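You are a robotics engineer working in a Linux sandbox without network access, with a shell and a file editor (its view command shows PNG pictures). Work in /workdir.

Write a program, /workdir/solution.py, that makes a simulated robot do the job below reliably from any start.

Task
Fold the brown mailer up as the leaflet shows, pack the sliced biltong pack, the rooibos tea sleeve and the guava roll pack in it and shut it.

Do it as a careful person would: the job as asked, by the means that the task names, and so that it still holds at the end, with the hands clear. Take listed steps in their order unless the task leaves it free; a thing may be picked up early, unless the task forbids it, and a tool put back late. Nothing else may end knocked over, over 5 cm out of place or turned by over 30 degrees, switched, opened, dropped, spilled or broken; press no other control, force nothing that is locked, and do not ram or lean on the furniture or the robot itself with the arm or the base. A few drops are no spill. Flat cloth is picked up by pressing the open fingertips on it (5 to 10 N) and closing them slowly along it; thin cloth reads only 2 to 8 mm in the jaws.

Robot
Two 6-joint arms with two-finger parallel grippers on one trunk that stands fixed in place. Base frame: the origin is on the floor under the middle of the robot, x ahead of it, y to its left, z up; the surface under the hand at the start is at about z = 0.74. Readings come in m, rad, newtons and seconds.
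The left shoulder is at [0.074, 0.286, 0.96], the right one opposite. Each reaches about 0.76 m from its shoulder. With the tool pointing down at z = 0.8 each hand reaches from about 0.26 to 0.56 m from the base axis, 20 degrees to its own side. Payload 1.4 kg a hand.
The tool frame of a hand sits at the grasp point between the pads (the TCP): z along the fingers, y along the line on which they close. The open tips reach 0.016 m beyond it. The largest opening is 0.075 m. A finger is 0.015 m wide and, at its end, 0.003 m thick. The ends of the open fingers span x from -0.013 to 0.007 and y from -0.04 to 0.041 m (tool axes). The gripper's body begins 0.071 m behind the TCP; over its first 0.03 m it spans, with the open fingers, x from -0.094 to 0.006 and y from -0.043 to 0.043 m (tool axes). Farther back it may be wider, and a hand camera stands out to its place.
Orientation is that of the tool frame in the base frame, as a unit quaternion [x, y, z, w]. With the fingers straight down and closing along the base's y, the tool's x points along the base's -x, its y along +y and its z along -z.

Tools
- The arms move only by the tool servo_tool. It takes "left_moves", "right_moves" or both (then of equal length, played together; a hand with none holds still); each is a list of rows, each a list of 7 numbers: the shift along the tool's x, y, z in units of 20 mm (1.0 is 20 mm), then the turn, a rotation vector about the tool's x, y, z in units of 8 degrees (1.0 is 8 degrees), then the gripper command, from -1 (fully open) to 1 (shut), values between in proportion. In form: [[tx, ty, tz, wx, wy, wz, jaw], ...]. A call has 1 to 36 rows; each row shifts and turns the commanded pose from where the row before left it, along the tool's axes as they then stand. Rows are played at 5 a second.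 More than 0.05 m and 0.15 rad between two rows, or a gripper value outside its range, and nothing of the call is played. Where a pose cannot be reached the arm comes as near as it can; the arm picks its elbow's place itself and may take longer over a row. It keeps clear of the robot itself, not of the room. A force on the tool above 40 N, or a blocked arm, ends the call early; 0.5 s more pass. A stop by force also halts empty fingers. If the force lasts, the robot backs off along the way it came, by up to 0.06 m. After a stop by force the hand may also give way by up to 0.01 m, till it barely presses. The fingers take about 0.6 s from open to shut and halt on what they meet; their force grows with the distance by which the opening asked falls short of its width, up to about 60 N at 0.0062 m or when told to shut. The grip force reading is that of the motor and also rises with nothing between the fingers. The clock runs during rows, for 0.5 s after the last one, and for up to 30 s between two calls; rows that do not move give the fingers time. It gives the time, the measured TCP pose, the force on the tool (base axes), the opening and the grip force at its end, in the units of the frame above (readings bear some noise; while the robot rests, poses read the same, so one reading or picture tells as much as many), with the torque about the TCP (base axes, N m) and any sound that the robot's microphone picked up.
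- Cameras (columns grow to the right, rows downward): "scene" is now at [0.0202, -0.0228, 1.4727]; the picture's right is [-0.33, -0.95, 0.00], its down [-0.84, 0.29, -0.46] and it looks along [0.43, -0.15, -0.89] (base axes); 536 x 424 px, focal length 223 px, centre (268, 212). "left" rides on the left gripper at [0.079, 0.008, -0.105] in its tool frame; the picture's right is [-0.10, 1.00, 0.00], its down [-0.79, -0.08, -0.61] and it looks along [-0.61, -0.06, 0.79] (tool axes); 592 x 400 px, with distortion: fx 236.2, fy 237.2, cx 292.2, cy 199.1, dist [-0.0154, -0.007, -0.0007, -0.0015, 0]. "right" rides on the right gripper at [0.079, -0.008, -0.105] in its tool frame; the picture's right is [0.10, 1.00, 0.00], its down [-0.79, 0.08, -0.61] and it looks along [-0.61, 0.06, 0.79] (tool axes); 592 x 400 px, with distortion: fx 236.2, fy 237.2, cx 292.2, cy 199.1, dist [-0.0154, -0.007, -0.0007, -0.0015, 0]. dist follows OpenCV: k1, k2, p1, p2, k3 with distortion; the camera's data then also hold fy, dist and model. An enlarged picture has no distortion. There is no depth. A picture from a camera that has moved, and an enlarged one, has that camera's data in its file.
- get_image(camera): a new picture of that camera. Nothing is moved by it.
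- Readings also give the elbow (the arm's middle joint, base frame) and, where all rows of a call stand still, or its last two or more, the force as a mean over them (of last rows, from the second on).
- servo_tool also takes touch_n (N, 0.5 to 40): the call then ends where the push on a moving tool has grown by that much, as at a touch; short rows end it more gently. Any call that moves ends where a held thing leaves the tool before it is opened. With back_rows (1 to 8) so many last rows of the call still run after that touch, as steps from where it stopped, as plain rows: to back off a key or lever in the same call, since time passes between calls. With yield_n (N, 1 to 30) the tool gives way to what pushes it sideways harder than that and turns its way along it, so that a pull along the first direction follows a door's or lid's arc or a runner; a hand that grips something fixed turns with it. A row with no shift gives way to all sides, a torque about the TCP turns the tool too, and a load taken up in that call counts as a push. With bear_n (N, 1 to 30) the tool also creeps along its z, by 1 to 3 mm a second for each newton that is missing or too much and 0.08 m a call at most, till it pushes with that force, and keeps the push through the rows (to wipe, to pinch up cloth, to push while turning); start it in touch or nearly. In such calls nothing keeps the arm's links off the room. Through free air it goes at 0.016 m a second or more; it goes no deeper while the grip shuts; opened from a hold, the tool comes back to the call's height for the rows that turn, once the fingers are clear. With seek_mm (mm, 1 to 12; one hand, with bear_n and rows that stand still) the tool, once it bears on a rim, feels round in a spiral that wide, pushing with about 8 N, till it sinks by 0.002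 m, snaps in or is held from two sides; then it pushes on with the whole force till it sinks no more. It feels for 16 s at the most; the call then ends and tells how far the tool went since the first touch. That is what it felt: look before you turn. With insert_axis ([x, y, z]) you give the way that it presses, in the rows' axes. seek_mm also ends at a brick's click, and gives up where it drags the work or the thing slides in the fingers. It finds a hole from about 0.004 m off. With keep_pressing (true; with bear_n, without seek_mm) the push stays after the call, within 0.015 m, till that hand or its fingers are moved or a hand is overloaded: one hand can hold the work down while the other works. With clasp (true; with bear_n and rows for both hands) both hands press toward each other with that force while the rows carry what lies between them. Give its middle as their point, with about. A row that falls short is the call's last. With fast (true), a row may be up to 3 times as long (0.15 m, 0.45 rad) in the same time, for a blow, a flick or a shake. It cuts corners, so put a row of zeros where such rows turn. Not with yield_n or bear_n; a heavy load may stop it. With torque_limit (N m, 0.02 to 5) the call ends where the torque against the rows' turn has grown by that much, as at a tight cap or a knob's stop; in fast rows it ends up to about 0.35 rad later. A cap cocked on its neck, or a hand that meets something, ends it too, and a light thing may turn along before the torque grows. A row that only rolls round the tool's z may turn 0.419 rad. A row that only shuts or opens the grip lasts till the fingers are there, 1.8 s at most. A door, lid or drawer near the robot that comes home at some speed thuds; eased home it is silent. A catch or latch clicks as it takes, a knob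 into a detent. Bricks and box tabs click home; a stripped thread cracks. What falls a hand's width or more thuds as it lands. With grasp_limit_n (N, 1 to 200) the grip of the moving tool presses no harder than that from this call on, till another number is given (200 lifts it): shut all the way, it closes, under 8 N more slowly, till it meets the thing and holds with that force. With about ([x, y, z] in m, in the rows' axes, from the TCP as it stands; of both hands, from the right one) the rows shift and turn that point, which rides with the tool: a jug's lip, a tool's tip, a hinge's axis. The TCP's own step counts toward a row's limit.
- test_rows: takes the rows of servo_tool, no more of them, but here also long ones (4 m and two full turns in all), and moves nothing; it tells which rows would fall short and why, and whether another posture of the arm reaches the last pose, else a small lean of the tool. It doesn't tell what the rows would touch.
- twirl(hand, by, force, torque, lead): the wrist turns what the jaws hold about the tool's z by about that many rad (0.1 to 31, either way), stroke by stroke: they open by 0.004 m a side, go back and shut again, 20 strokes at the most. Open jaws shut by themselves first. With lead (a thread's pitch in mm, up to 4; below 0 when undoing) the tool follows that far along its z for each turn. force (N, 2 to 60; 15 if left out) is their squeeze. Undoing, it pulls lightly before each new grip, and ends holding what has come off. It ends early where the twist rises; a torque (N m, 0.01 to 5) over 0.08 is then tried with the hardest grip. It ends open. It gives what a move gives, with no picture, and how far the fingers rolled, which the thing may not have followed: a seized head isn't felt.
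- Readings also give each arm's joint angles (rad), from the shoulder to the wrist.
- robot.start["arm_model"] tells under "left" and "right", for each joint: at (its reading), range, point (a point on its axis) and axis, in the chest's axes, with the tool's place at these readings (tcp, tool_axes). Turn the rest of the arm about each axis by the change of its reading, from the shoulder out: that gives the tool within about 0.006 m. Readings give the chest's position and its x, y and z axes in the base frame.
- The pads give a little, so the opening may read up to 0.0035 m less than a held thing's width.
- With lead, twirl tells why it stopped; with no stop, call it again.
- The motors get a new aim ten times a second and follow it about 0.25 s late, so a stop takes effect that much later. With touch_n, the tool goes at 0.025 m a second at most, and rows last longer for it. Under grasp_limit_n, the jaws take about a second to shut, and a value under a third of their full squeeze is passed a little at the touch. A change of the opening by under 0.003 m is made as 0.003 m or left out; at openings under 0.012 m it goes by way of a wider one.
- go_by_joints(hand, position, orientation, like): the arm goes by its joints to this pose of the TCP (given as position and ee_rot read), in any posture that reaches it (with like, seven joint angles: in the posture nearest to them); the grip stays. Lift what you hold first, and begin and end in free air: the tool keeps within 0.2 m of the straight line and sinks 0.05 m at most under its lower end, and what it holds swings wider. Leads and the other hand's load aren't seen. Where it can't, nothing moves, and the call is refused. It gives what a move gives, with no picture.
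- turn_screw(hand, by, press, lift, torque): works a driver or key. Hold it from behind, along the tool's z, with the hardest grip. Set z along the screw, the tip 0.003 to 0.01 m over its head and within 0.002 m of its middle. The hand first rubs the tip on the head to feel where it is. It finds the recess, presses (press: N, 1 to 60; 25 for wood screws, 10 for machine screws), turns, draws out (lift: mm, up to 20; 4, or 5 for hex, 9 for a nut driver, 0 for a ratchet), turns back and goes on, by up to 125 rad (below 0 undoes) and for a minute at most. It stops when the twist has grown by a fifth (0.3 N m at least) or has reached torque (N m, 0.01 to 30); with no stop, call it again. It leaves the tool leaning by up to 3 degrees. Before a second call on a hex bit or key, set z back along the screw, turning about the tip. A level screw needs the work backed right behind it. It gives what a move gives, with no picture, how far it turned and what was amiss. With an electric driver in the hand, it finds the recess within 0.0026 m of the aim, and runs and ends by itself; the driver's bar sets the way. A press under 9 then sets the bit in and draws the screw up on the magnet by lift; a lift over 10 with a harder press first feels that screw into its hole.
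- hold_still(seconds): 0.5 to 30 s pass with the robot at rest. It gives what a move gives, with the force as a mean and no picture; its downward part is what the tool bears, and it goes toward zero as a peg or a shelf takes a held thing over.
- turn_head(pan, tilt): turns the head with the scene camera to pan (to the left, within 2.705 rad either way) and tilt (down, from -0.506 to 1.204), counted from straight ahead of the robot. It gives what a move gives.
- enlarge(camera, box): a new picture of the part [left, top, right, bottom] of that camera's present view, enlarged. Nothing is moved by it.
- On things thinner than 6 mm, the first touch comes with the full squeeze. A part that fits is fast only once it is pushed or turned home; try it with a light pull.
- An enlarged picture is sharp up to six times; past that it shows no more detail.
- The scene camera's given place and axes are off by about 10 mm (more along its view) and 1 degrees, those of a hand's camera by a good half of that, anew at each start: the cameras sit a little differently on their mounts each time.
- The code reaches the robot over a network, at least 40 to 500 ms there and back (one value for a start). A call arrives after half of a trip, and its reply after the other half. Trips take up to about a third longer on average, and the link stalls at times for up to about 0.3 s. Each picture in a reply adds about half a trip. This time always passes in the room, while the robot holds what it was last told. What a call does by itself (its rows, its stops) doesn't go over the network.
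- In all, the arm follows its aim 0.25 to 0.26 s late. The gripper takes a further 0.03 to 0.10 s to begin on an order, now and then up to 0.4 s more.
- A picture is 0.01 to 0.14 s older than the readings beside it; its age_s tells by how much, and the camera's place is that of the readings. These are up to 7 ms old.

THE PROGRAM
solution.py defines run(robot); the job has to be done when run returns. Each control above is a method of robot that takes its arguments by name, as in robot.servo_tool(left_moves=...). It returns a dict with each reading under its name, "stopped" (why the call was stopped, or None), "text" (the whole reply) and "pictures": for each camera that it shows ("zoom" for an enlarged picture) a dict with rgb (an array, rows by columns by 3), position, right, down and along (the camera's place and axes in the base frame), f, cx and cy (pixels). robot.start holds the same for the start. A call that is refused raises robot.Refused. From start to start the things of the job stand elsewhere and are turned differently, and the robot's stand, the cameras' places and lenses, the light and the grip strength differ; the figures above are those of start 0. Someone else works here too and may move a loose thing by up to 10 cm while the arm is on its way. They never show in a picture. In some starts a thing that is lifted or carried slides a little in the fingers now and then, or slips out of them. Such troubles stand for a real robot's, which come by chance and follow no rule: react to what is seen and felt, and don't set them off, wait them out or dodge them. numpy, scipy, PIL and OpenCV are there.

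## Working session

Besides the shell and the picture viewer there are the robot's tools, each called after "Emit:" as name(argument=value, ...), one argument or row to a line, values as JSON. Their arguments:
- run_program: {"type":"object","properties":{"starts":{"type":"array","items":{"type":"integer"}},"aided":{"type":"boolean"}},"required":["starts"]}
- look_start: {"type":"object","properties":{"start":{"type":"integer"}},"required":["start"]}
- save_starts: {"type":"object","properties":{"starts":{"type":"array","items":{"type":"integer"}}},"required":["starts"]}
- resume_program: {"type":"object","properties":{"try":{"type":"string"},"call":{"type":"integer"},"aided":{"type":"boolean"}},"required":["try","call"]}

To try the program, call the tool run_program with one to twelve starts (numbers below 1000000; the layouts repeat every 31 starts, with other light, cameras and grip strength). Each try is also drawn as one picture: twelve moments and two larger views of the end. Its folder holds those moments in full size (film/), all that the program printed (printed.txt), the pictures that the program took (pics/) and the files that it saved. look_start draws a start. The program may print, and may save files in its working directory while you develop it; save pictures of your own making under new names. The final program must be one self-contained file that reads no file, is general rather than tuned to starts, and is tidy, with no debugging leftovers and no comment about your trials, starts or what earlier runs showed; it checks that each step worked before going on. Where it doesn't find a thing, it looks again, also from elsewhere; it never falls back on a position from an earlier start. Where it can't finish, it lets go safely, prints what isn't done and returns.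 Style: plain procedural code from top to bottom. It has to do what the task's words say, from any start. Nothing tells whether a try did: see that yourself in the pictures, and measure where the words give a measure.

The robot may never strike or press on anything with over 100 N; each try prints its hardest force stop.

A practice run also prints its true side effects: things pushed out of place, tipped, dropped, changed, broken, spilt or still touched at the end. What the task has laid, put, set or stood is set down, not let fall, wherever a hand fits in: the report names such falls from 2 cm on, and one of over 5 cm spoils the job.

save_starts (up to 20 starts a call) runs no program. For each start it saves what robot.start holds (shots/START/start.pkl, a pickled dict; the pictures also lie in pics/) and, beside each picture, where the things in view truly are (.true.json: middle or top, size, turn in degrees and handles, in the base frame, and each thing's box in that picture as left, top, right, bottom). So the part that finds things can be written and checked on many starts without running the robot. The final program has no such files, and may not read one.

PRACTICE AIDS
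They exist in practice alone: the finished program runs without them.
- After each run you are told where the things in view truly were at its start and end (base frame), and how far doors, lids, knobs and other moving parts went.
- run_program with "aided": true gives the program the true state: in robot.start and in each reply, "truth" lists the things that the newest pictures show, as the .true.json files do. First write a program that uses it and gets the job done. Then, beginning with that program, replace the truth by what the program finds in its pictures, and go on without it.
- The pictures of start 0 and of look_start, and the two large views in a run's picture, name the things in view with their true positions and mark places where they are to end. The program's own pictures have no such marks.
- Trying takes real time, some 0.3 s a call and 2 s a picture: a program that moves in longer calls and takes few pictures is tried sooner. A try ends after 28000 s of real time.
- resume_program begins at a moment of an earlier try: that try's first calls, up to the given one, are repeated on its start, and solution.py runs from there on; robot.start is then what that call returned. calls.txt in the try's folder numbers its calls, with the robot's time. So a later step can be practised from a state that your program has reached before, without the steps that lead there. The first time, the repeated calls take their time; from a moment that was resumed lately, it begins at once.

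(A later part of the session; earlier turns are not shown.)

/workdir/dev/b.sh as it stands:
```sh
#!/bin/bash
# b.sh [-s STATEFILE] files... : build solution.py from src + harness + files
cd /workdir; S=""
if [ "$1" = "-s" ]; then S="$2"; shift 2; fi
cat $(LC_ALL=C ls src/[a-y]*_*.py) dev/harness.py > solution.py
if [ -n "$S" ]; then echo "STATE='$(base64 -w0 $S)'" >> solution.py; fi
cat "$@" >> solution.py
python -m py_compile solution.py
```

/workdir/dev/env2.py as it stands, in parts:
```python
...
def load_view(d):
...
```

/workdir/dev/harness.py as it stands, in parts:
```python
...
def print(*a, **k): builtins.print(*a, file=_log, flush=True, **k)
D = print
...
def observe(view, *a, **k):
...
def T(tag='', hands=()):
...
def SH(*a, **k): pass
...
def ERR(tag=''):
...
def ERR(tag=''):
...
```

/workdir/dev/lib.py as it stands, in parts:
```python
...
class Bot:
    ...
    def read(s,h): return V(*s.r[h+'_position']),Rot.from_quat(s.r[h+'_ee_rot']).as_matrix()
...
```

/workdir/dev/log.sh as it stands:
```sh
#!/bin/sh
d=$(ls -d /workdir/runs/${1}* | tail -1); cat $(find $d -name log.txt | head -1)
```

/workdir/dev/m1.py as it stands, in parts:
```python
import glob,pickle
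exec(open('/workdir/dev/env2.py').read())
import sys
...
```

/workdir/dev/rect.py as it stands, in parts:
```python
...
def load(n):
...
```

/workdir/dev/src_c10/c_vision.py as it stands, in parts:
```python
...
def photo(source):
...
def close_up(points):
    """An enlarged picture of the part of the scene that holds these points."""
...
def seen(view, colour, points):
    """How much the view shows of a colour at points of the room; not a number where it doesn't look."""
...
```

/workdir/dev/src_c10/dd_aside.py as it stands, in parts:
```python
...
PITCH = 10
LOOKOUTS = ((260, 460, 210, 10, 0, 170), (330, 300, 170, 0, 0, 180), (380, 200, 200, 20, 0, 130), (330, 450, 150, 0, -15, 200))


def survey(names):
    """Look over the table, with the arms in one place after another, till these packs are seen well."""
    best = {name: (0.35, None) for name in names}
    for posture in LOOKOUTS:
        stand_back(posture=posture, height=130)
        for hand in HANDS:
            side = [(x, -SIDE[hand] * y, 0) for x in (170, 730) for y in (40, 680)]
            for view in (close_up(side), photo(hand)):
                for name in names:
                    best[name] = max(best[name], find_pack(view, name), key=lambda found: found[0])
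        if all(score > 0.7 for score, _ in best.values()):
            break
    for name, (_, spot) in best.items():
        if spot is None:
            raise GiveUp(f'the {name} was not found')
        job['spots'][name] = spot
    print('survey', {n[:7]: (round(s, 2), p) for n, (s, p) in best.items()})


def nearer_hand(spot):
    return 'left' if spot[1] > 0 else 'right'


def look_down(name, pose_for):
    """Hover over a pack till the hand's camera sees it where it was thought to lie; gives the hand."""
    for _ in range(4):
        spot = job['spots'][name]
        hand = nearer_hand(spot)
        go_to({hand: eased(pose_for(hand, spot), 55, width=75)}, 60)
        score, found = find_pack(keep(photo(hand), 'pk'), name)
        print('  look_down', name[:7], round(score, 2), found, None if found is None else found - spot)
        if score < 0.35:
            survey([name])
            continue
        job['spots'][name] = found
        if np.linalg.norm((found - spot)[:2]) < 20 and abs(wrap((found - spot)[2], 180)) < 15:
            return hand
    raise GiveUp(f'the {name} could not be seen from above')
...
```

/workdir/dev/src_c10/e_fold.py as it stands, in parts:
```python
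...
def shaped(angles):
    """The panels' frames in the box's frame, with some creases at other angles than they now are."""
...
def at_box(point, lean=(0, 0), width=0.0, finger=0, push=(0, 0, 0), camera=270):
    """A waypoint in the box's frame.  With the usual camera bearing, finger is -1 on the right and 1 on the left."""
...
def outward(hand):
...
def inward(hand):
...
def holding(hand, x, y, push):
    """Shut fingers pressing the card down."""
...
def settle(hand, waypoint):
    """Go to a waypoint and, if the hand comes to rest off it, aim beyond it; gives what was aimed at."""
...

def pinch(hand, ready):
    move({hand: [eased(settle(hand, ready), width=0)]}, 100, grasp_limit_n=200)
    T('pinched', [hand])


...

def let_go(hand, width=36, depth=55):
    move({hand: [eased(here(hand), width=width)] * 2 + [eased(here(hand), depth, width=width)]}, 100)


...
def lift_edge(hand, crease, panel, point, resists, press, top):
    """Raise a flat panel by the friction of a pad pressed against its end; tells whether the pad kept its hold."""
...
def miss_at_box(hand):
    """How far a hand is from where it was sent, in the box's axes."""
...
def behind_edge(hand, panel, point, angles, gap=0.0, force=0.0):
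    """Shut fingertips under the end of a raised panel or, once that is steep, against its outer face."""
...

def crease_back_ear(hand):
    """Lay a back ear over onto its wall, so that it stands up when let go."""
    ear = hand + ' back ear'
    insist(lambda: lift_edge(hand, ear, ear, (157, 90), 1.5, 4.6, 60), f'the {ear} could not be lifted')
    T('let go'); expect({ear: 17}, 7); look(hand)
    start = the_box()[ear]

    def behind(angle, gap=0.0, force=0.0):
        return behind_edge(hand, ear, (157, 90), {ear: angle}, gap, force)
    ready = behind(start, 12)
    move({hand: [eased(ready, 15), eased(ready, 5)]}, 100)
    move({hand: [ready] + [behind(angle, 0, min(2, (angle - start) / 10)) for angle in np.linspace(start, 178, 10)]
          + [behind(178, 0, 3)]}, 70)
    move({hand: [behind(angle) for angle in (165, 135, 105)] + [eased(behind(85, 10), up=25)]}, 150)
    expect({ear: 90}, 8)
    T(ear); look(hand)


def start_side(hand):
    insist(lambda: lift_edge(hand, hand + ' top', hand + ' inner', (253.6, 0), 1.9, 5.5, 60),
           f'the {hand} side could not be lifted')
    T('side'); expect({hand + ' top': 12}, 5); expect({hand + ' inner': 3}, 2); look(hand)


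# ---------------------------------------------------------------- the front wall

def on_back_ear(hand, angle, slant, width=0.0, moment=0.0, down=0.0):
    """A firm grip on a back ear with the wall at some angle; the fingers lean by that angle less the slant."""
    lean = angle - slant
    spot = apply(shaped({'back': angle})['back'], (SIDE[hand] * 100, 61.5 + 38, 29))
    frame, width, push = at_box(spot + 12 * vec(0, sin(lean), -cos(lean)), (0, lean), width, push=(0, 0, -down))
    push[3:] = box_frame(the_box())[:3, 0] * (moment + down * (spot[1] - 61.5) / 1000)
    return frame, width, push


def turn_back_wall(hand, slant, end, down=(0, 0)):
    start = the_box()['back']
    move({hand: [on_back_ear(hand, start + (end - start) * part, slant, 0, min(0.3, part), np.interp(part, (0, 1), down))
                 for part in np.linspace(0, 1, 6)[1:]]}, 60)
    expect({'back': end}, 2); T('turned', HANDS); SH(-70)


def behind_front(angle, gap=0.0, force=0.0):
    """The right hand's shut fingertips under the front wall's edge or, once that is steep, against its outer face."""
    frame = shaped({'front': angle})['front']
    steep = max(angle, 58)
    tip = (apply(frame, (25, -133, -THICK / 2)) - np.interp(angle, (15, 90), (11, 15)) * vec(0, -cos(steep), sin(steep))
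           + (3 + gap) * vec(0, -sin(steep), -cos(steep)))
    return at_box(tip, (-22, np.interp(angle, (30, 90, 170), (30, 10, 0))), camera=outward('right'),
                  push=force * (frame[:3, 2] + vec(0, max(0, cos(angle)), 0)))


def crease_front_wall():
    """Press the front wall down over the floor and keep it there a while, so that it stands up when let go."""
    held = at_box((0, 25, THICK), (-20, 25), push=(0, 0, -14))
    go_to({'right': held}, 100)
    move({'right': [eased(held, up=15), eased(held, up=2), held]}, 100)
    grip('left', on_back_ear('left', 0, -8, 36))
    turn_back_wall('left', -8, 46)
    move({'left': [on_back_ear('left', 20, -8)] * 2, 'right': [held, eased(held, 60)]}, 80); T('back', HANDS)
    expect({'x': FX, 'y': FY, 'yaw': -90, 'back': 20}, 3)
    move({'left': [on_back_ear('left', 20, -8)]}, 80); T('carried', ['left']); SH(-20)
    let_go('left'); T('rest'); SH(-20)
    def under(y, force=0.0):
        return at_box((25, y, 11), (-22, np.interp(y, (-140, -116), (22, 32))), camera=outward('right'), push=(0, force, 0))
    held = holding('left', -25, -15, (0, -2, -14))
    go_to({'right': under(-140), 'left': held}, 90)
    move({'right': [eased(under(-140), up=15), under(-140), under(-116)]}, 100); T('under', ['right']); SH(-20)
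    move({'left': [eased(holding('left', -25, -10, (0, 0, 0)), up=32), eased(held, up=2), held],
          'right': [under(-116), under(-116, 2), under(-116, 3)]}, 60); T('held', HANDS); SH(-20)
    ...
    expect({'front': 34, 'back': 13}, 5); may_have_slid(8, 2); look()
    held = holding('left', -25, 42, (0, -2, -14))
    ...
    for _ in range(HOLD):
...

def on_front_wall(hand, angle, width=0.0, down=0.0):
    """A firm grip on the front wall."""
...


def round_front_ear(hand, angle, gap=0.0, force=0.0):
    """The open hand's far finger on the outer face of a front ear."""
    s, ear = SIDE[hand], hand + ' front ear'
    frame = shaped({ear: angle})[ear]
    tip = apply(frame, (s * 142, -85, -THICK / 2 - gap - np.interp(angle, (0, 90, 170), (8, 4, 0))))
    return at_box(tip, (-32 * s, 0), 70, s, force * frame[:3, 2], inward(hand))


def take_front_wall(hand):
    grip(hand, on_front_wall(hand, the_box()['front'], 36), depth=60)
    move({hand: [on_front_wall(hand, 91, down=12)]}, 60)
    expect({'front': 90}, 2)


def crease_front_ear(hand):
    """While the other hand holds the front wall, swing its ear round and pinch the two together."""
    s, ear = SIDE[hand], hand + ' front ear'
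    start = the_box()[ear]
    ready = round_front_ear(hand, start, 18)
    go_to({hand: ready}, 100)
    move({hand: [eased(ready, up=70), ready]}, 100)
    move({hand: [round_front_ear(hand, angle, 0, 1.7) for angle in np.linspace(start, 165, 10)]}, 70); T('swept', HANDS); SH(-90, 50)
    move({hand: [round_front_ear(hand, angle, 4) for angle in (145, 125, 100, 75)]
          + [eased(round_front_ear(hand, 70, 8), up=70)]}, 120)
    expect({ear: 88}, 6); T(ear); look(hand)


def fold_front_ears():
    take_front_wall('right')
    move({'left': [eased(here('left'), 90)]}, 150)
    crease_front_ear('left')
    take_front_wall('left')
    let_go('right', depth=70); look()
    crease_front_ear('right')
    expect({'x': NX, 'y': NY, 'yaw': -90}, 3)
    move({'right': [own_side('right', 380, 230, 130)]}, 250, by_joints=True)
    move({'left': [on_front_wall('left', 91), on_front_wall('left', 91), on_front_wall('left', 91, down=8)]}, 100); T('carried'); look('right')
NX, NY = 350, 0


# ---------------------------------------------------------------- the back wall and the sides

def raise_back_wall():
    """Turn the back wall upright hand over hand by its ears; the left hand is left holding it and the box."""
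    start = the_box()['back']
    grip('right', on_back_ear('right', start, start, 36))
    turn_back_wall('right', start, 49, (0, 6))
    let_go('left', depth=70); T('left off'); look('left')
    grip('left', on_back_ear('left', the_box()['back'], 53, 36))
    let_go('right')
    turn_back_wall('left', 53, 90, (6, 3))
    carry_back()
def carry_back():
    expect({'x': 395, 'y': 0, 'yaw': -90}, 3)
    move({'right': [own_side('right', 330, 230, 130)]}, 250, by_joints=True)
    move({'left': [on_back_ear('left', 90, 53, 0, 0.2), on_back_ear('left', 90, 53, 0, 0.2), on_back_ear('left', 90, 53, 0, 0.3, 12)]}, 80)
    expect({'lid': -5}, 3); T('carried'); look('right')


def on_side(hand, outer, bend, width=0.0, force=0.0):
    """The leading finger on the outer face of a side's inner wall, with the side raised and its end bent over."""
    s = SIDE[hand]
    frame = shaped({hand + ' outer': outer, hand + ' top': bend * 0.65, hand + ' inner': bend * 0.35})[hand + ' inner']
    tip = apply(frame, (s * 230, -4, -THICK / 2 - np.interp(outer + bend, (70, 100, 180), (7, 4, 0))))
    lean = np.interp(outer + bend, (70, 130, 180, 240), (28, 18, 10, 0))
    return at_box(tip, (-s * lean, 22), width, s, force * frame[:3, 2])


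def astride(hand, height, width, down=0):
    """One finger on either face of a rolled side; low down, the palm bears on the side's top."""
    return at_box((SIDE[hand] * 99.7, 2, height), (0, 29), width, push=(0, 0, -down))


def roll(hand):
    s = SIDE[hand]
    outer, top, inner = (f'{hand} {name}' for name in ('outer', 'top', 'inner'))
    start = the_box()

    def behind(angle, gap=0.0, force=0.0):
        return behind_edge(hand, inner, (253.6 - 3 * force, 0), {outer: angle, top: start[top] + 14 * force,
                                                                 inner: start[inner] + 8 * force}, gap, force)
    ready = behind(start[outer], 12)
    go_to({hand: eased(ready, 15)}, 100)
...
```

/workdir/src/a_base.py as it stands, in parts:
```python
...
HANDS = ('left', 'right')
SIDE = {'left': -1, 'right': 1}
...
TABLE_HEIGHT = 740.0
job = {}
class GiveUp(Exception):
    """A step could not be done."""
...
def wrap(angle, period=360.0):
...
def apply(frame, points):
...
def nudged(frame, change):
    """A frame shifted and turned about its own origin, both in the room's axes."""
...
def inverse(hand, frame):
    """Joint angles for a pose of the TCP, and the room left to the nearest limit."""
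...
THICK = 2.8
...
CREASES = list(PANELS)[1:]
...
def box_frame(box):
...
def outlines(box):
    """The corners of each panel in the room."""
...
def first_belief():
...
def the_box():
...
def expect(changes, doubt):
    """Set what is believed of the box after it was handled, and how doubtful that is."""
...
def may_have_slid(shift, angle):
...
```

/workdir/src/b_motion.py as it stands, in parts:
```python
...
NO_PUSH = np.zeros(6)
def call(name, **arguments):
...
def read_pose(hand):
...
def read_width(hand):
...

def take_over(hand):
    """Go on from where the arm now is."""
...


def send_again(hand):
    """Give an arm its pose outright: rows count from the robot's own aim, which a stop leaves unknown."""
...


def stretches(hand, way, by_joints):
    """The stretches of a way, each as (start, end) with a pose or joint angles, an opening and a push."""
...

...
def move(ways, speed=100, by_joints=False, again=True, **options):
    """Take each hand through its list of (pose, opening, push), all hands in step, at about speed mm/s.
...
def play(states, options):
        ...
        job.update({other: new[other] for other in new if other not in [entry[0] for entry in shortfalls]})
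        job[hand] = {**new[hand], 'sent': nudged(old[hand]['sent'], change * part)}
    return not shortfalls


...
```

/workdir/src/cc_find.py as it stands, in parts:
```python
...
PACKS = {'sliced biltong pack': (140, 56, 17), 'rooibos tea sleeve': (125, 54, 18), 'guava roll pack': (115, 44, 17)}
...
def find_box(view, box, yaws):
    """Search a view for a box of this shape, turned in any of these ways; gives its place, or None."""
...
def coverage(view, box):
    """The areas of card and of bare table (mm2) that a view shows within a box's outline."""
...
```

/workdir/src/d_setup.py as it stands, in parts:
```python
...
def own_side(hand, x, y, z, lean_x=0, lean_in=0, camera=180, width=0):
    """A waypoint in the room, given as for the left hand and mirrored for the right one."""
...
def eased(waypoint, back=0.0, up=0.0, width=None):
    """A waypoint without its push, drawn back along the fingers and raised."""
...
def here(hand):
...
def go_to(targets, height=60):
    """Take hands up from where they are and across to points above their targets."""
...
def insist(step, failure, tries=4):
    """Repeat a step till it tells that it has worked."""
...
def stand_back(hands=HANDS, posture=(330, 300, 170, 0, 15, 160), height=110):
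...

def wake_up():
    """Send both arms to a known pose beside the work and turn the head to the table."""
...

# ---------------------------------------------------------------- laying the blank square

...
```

```bash
cd /workdir; dev/log.sh 074 | sed -E 's/\(418[^|]*\|//' | cut -c1-330 | grep -v "^left_\|^right_"; tail -12 runs/074*/calls.txt
```

```text
[220] synced  l tip[-234.5   -9.7   60.4] e[-0.   0.1  0.4] F[-1.  -2.5  1.3] w41.0 | r tip[224.2 -23.9  58.1] e[-1.1  2.  -1.9] F[-0.4  2.  -0.9] w0.0
[221] left presses  l tip[-235.3  -17.2   -0.9] e[-0.7 -6.9 -0.9] F[ 0.1  1.1 12.4] w0.0 | r tip[224.3 -26.5  20. ] e[-1.  -0.5 -0. ] F[1.1 0.3 0.8] w0.0
  ![222] stopped in row 15 (right hand): the force on the tool passed its limit at 42 N (the readings are from after the stop); the commanded pose is now the measured one []
[222] stopped  l tip[-235.2  -18.3    0.5] e[-0.7 -8.   0.5] F[-0.1  0.   0.3] w0.0 | r tip[229.8 -34.    0.5] e[0. 0. 0.] F[ 1.2 -1.   2.1] w0.0
clock: 469.8
[225] up  l tip[-235.3  -17.    -1. ] e[-0.7 -6.8 -1. ] F[ 0.4  0.5 15.4] w0.0 | r tip[225.9 -25.7  29.8] e[ 0.7  0.1 -0.2] F[ 0.1  2.6 -0.8] w0.0
472.6
[226] up  l tip[-232.9  -10.7   49.6] e[ 1.5 -0.8 -0.4] F[-0.  -0.6 -1.7] w0.0 | r tip[225.9 -28.   78.4] e[ 0.7 -2.  -1.6] F[-0.3 -0.7 -1.3] w0.0
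215 455.5 s get_image
216 458.4 s servo_tool
217 458.6 s get_image
218 459.6 s go_by_joints
219 460.4 s go_by_joints
220 463.2 s servo_tool
221 466.2 s servo_tool
222 469.8 s servo_tool
223 470.7 s go_by_joints
224 471.6 s go_by_joints
225 472.6 s servo_tool
226 474.1 s servo_tool
```

```bash
cd /workdir; python - <<'E'
def sub(f, old, new, n=1):
    s=open(f).read(); assert s.count(old)>=1, (f, old); open(f,'w').write(s.replace(old,new) if n==0 else s.replace(old,new,n))
def between(f, a, b, new):
    s=open(f).read(); i=s.index(a); j=s.index(b,i) if b else len(s); open(f,'w').write(s[:i]+new+s[j:])
f='src/b_motion.py'
between(f,'def take_over','def stretches','''def take_over(hand, frame=None):
    """Go on from where the arm now is, or from a pose that it is about to be sent to."""
    frame = read_pose(hand) if frame is None else frame
    q = inverse(hand, frame)[0]
    width = job[hand]['width'] if hand in job else read_width(hand)
    job[hand] = {'sent': frame, 'q': q, 'aim': q, 'drag': np.zeros(6), 'width': width, 'push': NO_PUSH}


def send_outright(hand):
    """Give an arm its pose as a whole: rows count from the robot's own aim, which a stop leaves unknown."""
    frame = job[hand]['sent']
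    try:
        stopped = call('go_by_joints', hand=hand, position=((frame[:3, 3] + (0, 0, TABLE_HEIGHT)) / 1000).tolist(),
                       orientation=Rotation.from_matrix(frame[:3, :3]).as_quat().tolist(),
                       like=job['reply'][hand + '_joint angles'])['stopped']
    except job['robot'].Refused as refusal:
        D('  refused', refusal)
        stopped = True
    if stopped:
        D('  outright stopped', stopped)
        take_over(hand)
    else:
        job['astray'].discard(hand)


''')
sub(f,'send_again(hand)','send_outright(hand)')
sub(f,'''        job[hand] = {**new[hand], 'sent': nudged(old[hand]['sent'], change * part)}
''','''        job[hand] = {**new[hand], 'sent': nudged(old[hand]['sent'], change * part)}
        job['astray'].add(hand)
''')
f='src/d_setup.py'
between(f,'def wake_up','# ---------------------------------------------------------------- laying','''LOOKOUTS = ((260, 460, 210, 10, 0, 170), (330, 300, 170, 0, 0, 180),
            (380, 200, 200, 20, 0, 130), (330, 450, 150, 0, -15, 200))


def wake_up():
    """Send both arms to a known pose beside the work and turn the head to the table."""
    for hand in HANDS:
        take_over(hand, own_side(hand, 330, 330, 190)[0])
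        send_outright(hand)
    call('turn_head', pan=0.0, tilt=1.1)


def locate_box(yaws):
    """Find the box anew in a picture of the whole scene; tells whether it was found."""
    job['scene'] = photo('scene')
    place = find_box(job['scene'], the_box(), yaws)
    if place:
        expect({'x': place['x'], 'y': place['y']}, 20)
        expect({'yaw': wrap(place['yaw'] + 90) - 90}, 4)
        observe(job['scene'])
    return bool(place)


def locate_blank():
    """Find the flat blank anew, if need be with the arms in other places."""
    for posture in LOOKOUTS:
        if locate_box(range(0, 360, 5)):
            return
        stand_back(posture=posture, height=130)
    raise GiveUp('the flat mailer was not found')


def look(*hands, instead=()):
    """Update the belief from a close-up of the scene and from these hands' cameras.

    instead lists other angles that some creases may have; one of them is taken if it fits the pictures better.
    """
    for _ in range(3):
        shapes = [{**the_box(), **angles} for angles in ({}, *instead)]
        corners = np.vstack([corners for shape in shapes for corners in outlines(shape)])
        views = [close_up(np.r_[corners - (30, 30, 0), corners + (30, 30, 0)])] + [photo(hand) for hand in hands]
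        scores = [sum(coverage(view, shape) @ (1, -1) for view in views) for shape in shapes]
        best = np.argmax(np.r_[scores[0] + 500, scores[1:]])
        card, bare = coverage(views[0], shapes[best])
        D('  look', [int((score - scores[0]) / 100) for score in scores[1:]], f'card {card / 100:.0f} bare {bare / (card + bare + 1):.3f}')
        if bare < 0.12 * (card + bare):
            if best:
                expect(instead[best - 1], 8)
            may_have_slid(4 + 100 * bare / (card + bare), 1.5 + 30 * bare / (card + bare))
            for view in views:
                observe(view)
            ERR()
            return
        locate_box(the_box()['yaw'] + np.arange(-45, 46, 5))
    raise GiveUp('the mailer does not look as it should')


def calibrate():
    """Look at the flat blank from many postures to learn where the hands truly are; tells whether that has worked."""
    first_belief()
    locate_blank()
    fits = 0
    for posture in ((330, 140, 120, 0, 0, 180), (400, 120, 90, 0, 25, 90), (450, 130, 100, 25, 15, 130),
                    (330, 100, 70, 0, 45, 180), (430, 150, 90, -10, 10, 60), (390, 110, 60, 35, 15, 170)):
        move({hand: [own_side(hand, *posture)] for hand in HANDS}, 250, by_joints=True)
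        fits += sum(observe(photo(hand)) for hand in HANDS)
    stand_back()
    card, bare = coverage(photo('scene'), the_box())
    D('  calibrated', fits, bare / (card + bare + 1)); ERR('cal')
    return fits > 7 and bare < 0.04 * (card + bare)


''')
f='src/dd_aside.py'
sub(f,'''LOOKOUTS = ((260, 460, 210, 10, 0, 170), (330, 300, 170, 0, 0, 180), (380, 200, 200, 20, 0, 130), (330, 450, 150, 0, -15, 200))
''','')
sub(f,"print(","D(",0)
sub('src/cc_find.py',"print(","D(",0)

f='src/e_fold.py'
sub(f,"print(","D(",0)
between(f,'def pinch','def let_go','''def holds_card(hand, layers=1):
    return abs(read_width(hand) - layers * THICK + 0.3) < 1.4


def pinch(hand, ready):
    move({hand: [eased(settle(hand, ready), width=0)]}, 100, grasp_limit_n=200); T('pinched', [hand])
    return holds_card(hand)


def grip(hand, pose_now, depth=55):
    """Come along the fingers to the pose that pose_now gives and shut them hard on the card."""
    def attempt():
        ready = pose_now()
        go_to({hand: eased(ready, depth)}, 100)
        move({hand: [eased(ready, depth)]}, 100)
        if pinch(hand, ready):
            return True
        let_go(hand, depth=depth)
        look(hand)
    insist(attempt, f'the {hand} hand could not grip the mailer')


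def still_holding(hand):
    if not holds_card(hand):
        raise GiveUp(f'the mailer has slipped from the {hand} hand')


''')
between(f,'def crease_back_ear','# ---------------------------------------------------------------- the front wall','''def crease_back_ear(hand):
    """Lay a back ear over onto its wall, so that it stands up when let go; tells whether it does."""
    ear = hand + ' back ear'

    def behind(angle, gap=0.0, force=0.0):
        return behind_edge(hand, ear, (157, 90), {ear: angle}, gap, force)
    if the_box()[ear] > 30:
        go_to({hand: eased(behind(the_box()[ear], 12), 15)}, 80)
    elif lift_edge(hand, ear, ear, (157, 90), 1.5, 4.6, 60):
        T('let go')
        expect({ear: 17}, 7)
        look(hand)
    else:
        look(hand)
        return False
    start = the_box()[ear]
    ready = behind(start, 12)
    move({hand: [eased(ready, 15), eased(ready, 5)]}, 100)
    move({hand: [ready] + [behind(angle, 0, min(2, (angle - start) / 10)) for angle in np.linspace(start, 178, 10)]
          + [behind(178, 0, 3)]}, 70)
    move({hand: [behind(angle) for angle in (165, 135, 105)] + [eased(behind(85, 10), up=25)]}, 150); T(ear)
    expect({ear: 90}, 8)
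    look(hand, instead=[{ear: 15}, {ear: 50}])
    return the_box()[ear] > 72


def start_side(hand):
    """Bend a side's end up a little, so that a finger gets under it later; tells whether that has worked."""
    lifted = lift_edge(hand, hand + ' top', hand + ' inner', (253.6, 0), 1.9, 5.5, 60); T('side')
    if lifted:
        expect({hand + ' top': 12}, 5)
        expect({hand + ' inner': 3}, 2)
    look(hand)
    return lifted


''')
between(f,'def turn_back_wall','def behind_front','''def turn_back_wall(hand, slant, end, down=(0, 0)):
    start = the_box()['back']
    move({hand: [on_back_ear(hand, start + (end - start) * part, slant, 0, min(0.3, part), np.interp(part, (0, 1), down))
                 for part in np.linspace(0, 1, 6)[1:]]}, 60); T('turned', HANDS); SH(-70)
    still_holding(hand)
    expect({'back': end}, 2)


''')
between(f,'def crease_front_wall','def on_front_wall','''def tip_blank():
    """Bend the back wall a little, so that the lid's weight lifts the blank's front edge, and move the blank back."""
    held = at_box((0, 25, THICK), (-20, 25), push=(0, 0, -14))
    go_to({'right': held}, 100)
    move({'right': [eased(held, up=15), eased(held, up=2), held]}, 100)
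    slant = the_box()['back'] - 8
    grip('left', lambda: on_back_ear('left', the_box()['back'], slant, 36))
    turn_back_wall('left', slant, 46)
    move({'left': [on_back_ear('left', 20, slant)] * 2, 'right': [held, eased(held, 60)]}, 80); T('back', HANDS)
    expect({'x': 455, 'y': 30, 'yaw': -90, 'back': 20}, 3)
    move({'left': [on_back_ear('left', 20, slant)]}, 80); T('carried', ['left']); SH(-20)
    still_holding('left')
    let_go('left'); T('rest'); SH(-20)


def start_front_wall():
    """With one hand under the front edge, press the floor down with the other; tells whether the wall has risen."""
    def under(y, force=0.0):
        return at_box((25, y, 11), (-22, np.interp(y, (-140, -116), (22, 32))), camera=outward('right'), push=(0, force, 0))
    tip_blank()
    held = holding('left', -25, -15, (0, -2, -14))
    go_to({'right': under(-140), 'left': held}, 90)
    move({'right': [eased(under(-140), up=15), under(-140), under(-116)]}, 100); T('under', ['right']); SH(-20)
    move({'left': [eased(holding('left', -25, -10, (0, 0, 0)), up=32), eased(held, up=2), held],
          'right': [under(-116), under(-116, 2), under(-116, 3)]}, 60); T('held', HANDS); SH(-20)
    move({'right': [behind_front(angle, 0, 4) for angle in np.linspace(35, 85, 5)]
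          + [behind_front(60), behind_front(35, 5)]}, 70); T('stage 1', HANDS); SH(-20)
    expect({'front': 34, 'back': 13}, 5)
    may_have_slid(8, 2)
    look(instead=[{'front': 0}])
    if the_box()['front'] < 20:
        stand_back()
    return the_box()['front'] >= 20


def crease_front_wall():
    """Press the front wall down over the floor and keep it there a while; tells whether it stands up when let go."""
    start = the_box()['front'] + 6
    held = holding('left', -25, 42, (0, -2, -14))
    move({'left': [eased(here('left'), up=10), eased(held, up=10), held]}, 100)
    if start > 50:
        move({'right': [eased(behind_front(start, 12), up=25), behind_front(start, 12)]}, 100)
    move({'right': [behind_front(angle, 0, min(4.3, (angle - start) / 10)) for angle in np.linspace(start, 150, 9)]
          + [behind_front(152, 0, 8), at_box((25, -13, 31), (-22, 0), push=(0, 4, -20), camera=outward('right'))]}, 60); T('stage 2', HANDS); SH(-20)
    for _ in range(2):
        call('hold_still', seconds=30)
    move({'right': [behind_front(angle) for angle in (150, 130, 105)] + [eased(behind_front(80, 10), up=25)]}, 120); T('front'); SH(-20)
    expect({'front': 96}, 7)
    expect({hand + ' front ear': -45 for hand in HANDS}, 10)
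    look('right', instead=[{'front': angle, 'left front ear': 0, 'right front ear': 0} for angle in (35, 60)])
    return the_box()['front'] > 78


''')
between(f,'def round_front_ear','# ---------------------------------------------------------------- the back wall','''def round_front_ear(hand, angle, gap=0.0, force=0.0):
    """The open hand's far finger on the outer face of a front ear."""
    s, ear = SIDE[hand], hand + ' front ear'
    frame = shaped({ear: angle})[ear]
    tip = apply(frame, (s * 142, -85, -THICK / 2 - gap - np.interp(angle, (0, 90, 170), (8, 4, 0))))
    return at_box(tip, (-32 * s, 0), 70, s, force * frame[:3, 2], inward(hand))


def take_front_wall(hand):
    grip(hand, lambda: on_front_wall(hand, the_box()['front'], 36), 60)
    move({hand: [on_front_wall(hand, 91, down=12)]}, 60)
    expect({'front': 90}, 2)


def crease_front_ear(hand):
    """While the other hand holds the front wall, swing its ear round; tells whether the two were pinched together."""
    s, ear = SIDE[hand], hand + ' front ear'
    start = the_box()[ear]
    ready = round_front_ear(hand, start, 18)
    go_to({hand: ready}, 100)
    move({hand: [eased(ready, up=70), ready]}, 100)
    move({hand: [round_front_ear(hand, angle, 0, 1.7) for angle in np.linspace(start, 165, 10)]}, 70); T('swept', HANDS); SH(-90, 50)
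    move({hand: [at_box((s * 59, y, 25), (-32 * s, 0), width, camera=inward(hand))
                 for y, width in ((-66, 36), (-58, 14), (-58, 0), (-58, 0), (-58, 0))]}, 70, grasp_limit_n=200); T('nipped', HANDS); SH(-90, 50)
    folded = holds_card(hand, 2)
    move({hand: [round_front_ear(hand, angle, 4) for angle in (165, 145, 125, 100, 75)]
          + [eased(round_front_ear(hand, 70, 8), up=70)]}, 120); T(ear)
    expect(*(({ear: 94}, 6) if folded else ({ear: -45}, 20)))
    look(hand)
    return folded


def fold_front_ears():
    """Crease both front ears, then draw the box toward the robot; the left hand is left holding the front wall."""
    take_front_wall('right')
    move({'left': [eased(here('left'), 90)]}, 150)
    insist(lambda: crease_front_ear('left'), 'the left front ear could not be folded')
    take_front_wall('left')
    let_go('right', depth=70)
    look()
    insist(lambda: crease_front_ear('right'), 'the right front ear could not be folded')
    expect({'x': 350, 'y': 0, 'yaw': -90}, 3)
    move({'right': [own_side('right', 380, 230, 130)]}, 250, by_joints=True)
    move({'left': [on_front_wall('left', 91), on_front_wall('left', 91), on_front_wall('left', 91, down=8)]}, 100); T('carried')
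    still_holding('left')
    look('right')


''')
between(f,'def raise_back_wall',None,'''def raise_back_wall():
    """Turn the back wall upright hand over hand by its ears; the left hand is left holding it and the box."""
    start = the_box()['back']
    grip('right', lambda: on_back_ear('right', the_box()['back'], start, 36))
    turn_back_wall('right', start, 49, (0, 6))
    let_go('left', depth=70); T('left off')
    look('left')
    grip('left', lambda: on_back_ear('left', the_box()['back'], 53, 36))
    let_go('right')
    turn_back_wall('left', 53, 90, (6, 3))
    expect({'x': 395, 'y': 0, 'yaw': -90}, 3)
    move({'right': [own_side('right', 330, 230, 130)]}, 250, by_joints=True)
    move({'left': [on_back_ear('left', 90, 53, 0, 0.2)] * 2 + [on_back_ear('left', 90, 53, 0, 0.3, 12)]}, 80); T('carried')
    still_holding('left')
    expect({'lid': -5}, 4)
    look('right')


def side_angles(hand, outer, top, inner):
    return {hand + ' outer': outer, hand + ' top': top, hand + ' inner': inner}


def on_side(hand, outer, bend, width=0.0, force=0.0, gap=0.0):
    """The leading finger on the outer face of a side's inner wall, with the side raised and its end bent over."""
    s = SIDE[hand]
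    frame = shaped(side_angles(hand, outer, bend * 0.65, bend * 0.35))[hand + ' inner']
    tip = apply(frame, (s * 222, -4, -THICK / 2 - gap - np.interp(outer + bend, (70, 100, 180), (7, 4, 0))))
    lean = np.interp(outer + bend, (70, 130, 180, 240), (28, 18, 10, 0))
    return at_box(tip, (-s * lean, 22), width, s, force * frame[:3, 2])


def astride(hand, height, width, down=0):
    """One finger on either face of a rolled side; low down, the palm bears on the side's top."""
    return at_box((SIDE[hand] * 99.7, 2, height), (0, 29), width, push=(0, 0, -down))


def raise_side(hand):
    """Get behind a side, wherever it has come to rest, and bring its outer wall nearly upright."""
    outer, top, inner = (the_box()[key] for key in side_angles(hand, 0, 0, 0))

    def behind(angle, gap=0.0, force=0.0):
        return behind_edge(hand, hand + ' inner', (253.6 - 3 * force, 0),
                           side_angles(hand, angle, top + 14 * force, inner + 8 * force), gap, force)
    if outer < 25:
        bend = 42
        way = [behind(outer, 12), behind(outer), behind(outer + 1, 0, 0.6)]
        way += [behind(angle, 0, 1.2) for angle in (6, 14, 22) if angle > outer + 2]
    else:
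        bend = top + inner
        way = [on_side(hand, outer, bend, np.interp(outer, (22, 78), (0, 74)), gap=12)]
    go_to({hand: eased(way[0], 15)}, 100 if outer < 25 else 150)
    move({hand: [eased(way[0], 15), eased(way[0], 5)]}, 100)
    way += [on_side(hand, angle, bend, width, 1.3) for angle, width in ((36, 16), (50, 36), (64, 56), (78, 74)) if angle > outer]
    move({hand: way + [on_side(hand, 90, bend, 74, 2)]}, 70); T('raised', [hand])
    return bend


def seat_side(hand):
    """Squeeze a rolled side together and work its tabs into the floor; tells whether they have clicked home."""
    move({hand: [astride(hand, 13, 0)] * 7}, 60, grasp_limit_n=50); T('squeezed', [hand])
    for _ in range(5 if holds_card(hand, 3.1) else 0):
        move({hand: [astride(hand, 13, 14)] * 4}, 60)
        move({hand: [astride(hand, 13, 0)] * 7}, 60, grasp_limit_n=14)
        move({hand: [astride(hand, 6, 0, 8), astride(hand, 6, 0, 20), astride(hand, 6, 0, 20)]}, 30); T('slid', [hand])
        if job['clicks'] > 1:
            break
    return job['clicks'] > 0


def roll(hand):
    """Roll a side over its ears and lock it; tells whether that has worked, and then the hand goes on holding it."""
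    job['clicks'] = 0
    start = raise_side(hand)
    way = [on_side(hand, 90, bend, width, 3.2) for bend, width in
           ((52, 74), (70, 74), (90, 74), (110, 73), (130, 62), (145, 46), (158, 36)) if bend > start]
    down = move({hand: way + [at_box((SIDE[hand] * 93, 2, 13), (0, 29), 38)]}, 70, again=False); T('rolled', HANDS)
    if down and miss_at_box(hand)[2] < 12 and seat_side(hand):
        move({hand: [astride(hand, 8, 0, 8)]}, 60)
        expect(side_angles(hand, 90, 85, 95), 1)
        return True
    move({hand: [eased(here(hand), width=60)] * 2 + [eased(astride(hand, 150, 74))]
          + [at_box((SIDE[hand] * 240, -20, 150), width=74)]}, 80); T('backed off')
    expect(side_angles(hand, 50, 48, 48), 8)
    look(hand, instead=[side_angles(hand, *angles) for angles in ((0, 12, 3), (12, 25, 12), (30, 30, 15), (45, 25, 15))])
    return False


def fold_sides():
    """Roll and lock both sides, and press their tops level."""
    insist(lambda: roll('right'), 'the right side could not be locked')
    let_go('left'); T('left off', HANDS)
    expect({'lid': -3}, 4)
    look('left')
    insist(lambda: roll('left'), 'the left side could not be locked')
    move({hand: [astride(hand, 12, 0), astride(hand, 12, 24), astride(hand, 12, 24)] for hand in HANDS}, 60)

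    def on_top(hand, height, width=0, down=0):
        return at_box((SIDE[hand] * 97.5, -12, height), (0, 20), width, push=(0, 0, -down))
    move({hand: [on_top(hand, 95, 24), on_top(hand, 92), on_top(hand, 92), on_top(hand, 78), on_top(hand, 76, 0, 17)]
          for hand in HANDS}, 80, grasp_limit_n=200); T('tops', HANDS)
    move({hand: [on_top(hand, 78), on_top(hand, 110), at_box((SIDE[hand] * 270, -40, 130))] for hand in HANDS}, 100); T('free', HANDS)
    expect({name: 90 for name in CREASES if name not in ('lid', 'flap', 'left wing', 'right wing')}, 0.5)
    look(*HANDS, instead=[side_angles(hand, 50, 48, 48) for hand in HANDS])
    if min(the_box()[hand + ' outer'] for hand in HANDS) < 80:
        raise GiveUp('a side has sprung open')
''')
E
python - <<'E'
exec(open('/workdir/dev/env2.py').read())
import pickle,glob
for f in sorted(glob.glob('/workdir/runs/069_*/in*.pkl')):
    o=pickle.load(open(f,'rb')); v=load_view(o); job['mean']=o['mean']; n=[k for k in PACKS if any(t['name']==k and abs(t['centre'][1])<0.05 for t in o['truth'])]
    name=n[-1]; L,W,H=PACKS[name]; z=THICK+sum(PACKS[k][2] for k in list(PACKS)[:list(PACKS).index(name)+1])
    top=apply(box_frame(the_box()),[(x*L,y*W,z) for x in np.linspace(-.35,.35,15) for y in np.linspace(-.35,.35,7)])
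    print(f[-22:],name[:6],{c:round(float(np.nanmean(seen(v,c,top))),2) for c in ('blue','card','pink','red','black')}, np.isnan(seen(v,'red',top)).mean())
E
python dev/mont.py 069_start0 3 0.7 $(ls runs/069_start0/pics | grep png | tail -12 | cut -d_ -f1 | head -9)
```

```text
s/069_start0/in205.pkl sliced {'blue': 0.0, 'card': 0.21, 'pink': 0.21, 'red': 0.0, 'black': 0.81} 0.0
s/069_start0/in217.pkl rooibo {'blue': 0.0, 'card': 0.02, 'pink': 0.34, 'red': 0.6, 'black': 0.0} 0.0
s/069_start0/in229.pkl guava  {'blue': 0.0, 'card': 0.01, 'pink': 0.33, 'red': 0.65, 'black': 0.01} 0.0
/069_start20/in212.pkl sliced {'blue': 0.0, 'card': 0.22, 'pink': 0.05, 'red': 0.0, 'black': 0.82} 0.0
/069_start20/in224.pkl rooibo {'blue': 0.0, 'card': 0.04, 'pink': 0.3, 'red': 0.62, 'black': 0.0} 0.0
/069_start20/in236.pkl guava  {'blue': 0.0, 'card': 0.01, 'pink': 0.72, 'red': 0.25, 'black': 0.05} 0.0
s/069_start8/in212.pkl sliced {'blue': 0.0, 'card': 0.42, 'pink': 0.16, 'red': 0.0, 'black': 0.6} 0.0
(1242, 888) 9
```

View /workdir/pics/m.png

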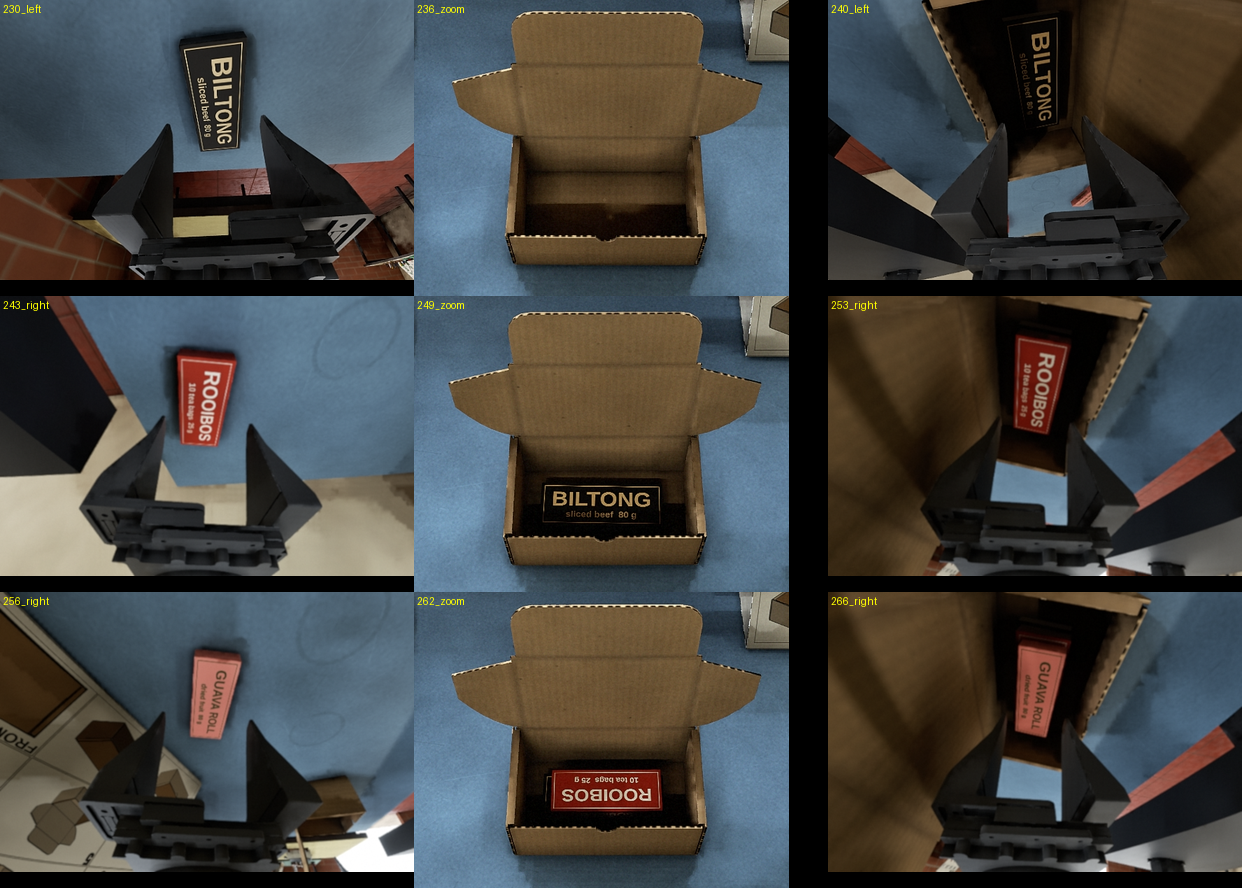

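```bash
cd /workdir && ls dev dev/src && wc -l dev/src/* && cat dev/b.sh && cat dev/full.py
```

```text
dev:
L.py
b.sh
build.sh
cal.pkl
cal1.py
cal2.py
cal3.py
col.py
coll.py
dry.py
e1.py
e10.py
e11.py
e12.py
e2.py
e3.py
e4.py
e5.py
e6.py
e7.py
e8.py
e9.py
e_fold_bars.py
e_fold_v2.py
env.py
env2.py
f.sh
f1.py
f2.py
full.py
g1.py
g2.py
g3.py
g4.py
g5.py
h1.py
h2.py
h3.py
h4.py
h5.py
h6.py
h7.py
h8.py
h9.py
harness.py
k1.py
k2.py
k3.py
k4.py
k5.py
k6.py
k7.py
k8.py
kin0.py
lay.py
lg.sh
lib.py
log.sh
m1.py
mont.py
pk.py
pk2.py
pk3.py
pk4.py
pk5.py
rect.py
sf.sh
sim.py
src_c10
src_c9
t1.py
top.py
vis.pyls: cannot access 'dev/src': No such file or directory
```

```bash
cd /workdir && cat dev/src/a_base.py dev/src/b_motion.py
```

```text
cat: dev/src/a_base.py: No such file or directory
cat: dev/src/b_motion.py: No such file or directory
```

```bash
cd /workdir && ls && cat dev/b.sh && cat dev/full.py && wc -l src/*
```

```text
__pycache__
dev
pics
runs
shots
solution.py
src
start0
#!/bin/bash
# b.sh [-s STATEFILE] files... : build solution.py from src + harness + files
cd /workdir; S=""
if [ "$1" = "-s" ]; then S="$2"; shift 2; fi
cat $(LC_ALL=C ls src/[a-y]*_*.py) dev/harness.py > solution.py
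if [ -n "$S" ]; then echo "STATE='$(base64 -w0 $S)'" >> solution.py; fi
cat "$@" >> solution.py
python -m py_compile solution.py
def s_start():
    wake_up(); locate_blank(); T('start'); ERR(); job['spots'] = {}
    calibrate(); ERR('cal')
def s_aside():
    survey(list(PACKS)); put_aside(list(PACKS), 325); PK()
def s_square():
    stand_back(); locate_blank(); lay_square(); look(); T('square')
def s_ears():
    for hand in HANDS: crease_back_ear(hand)
    for hand in HANDS[::-1]: start_side(hand)
def s_lid():
    look(); fold_wings(); bend_flap()
STAGES = [s_start, s_aside, s_square, s_ears, crease_front_wall, fold_front_ears, raise_back_wall, fold_sides, pack, s_lid, tuck_flap]
def run(robot):
    begin(robot)
    try:
        for i in range(job.get('stage', 0), len(STAGES)):
            STAGES[i](); job['stage'] = i + 1; checkpoint(STAGES[i].__name__)
            if STAGES[i].__name__ == globals().get('UNTIL'): break
    except GiveUp as e: print('GIVE UP', e)
    T('end'); PK()
  243 src/a_base.py
  165 src/b_motion.py
  265 src/c_vision.py
   92 src/cc_find.py
  177 src/d_setup.py
  141 src/dd_aside.py
  422 src/e_fold.py
   56 src/f_pack.py
  141 src/g_lid.py
 1702 total
```

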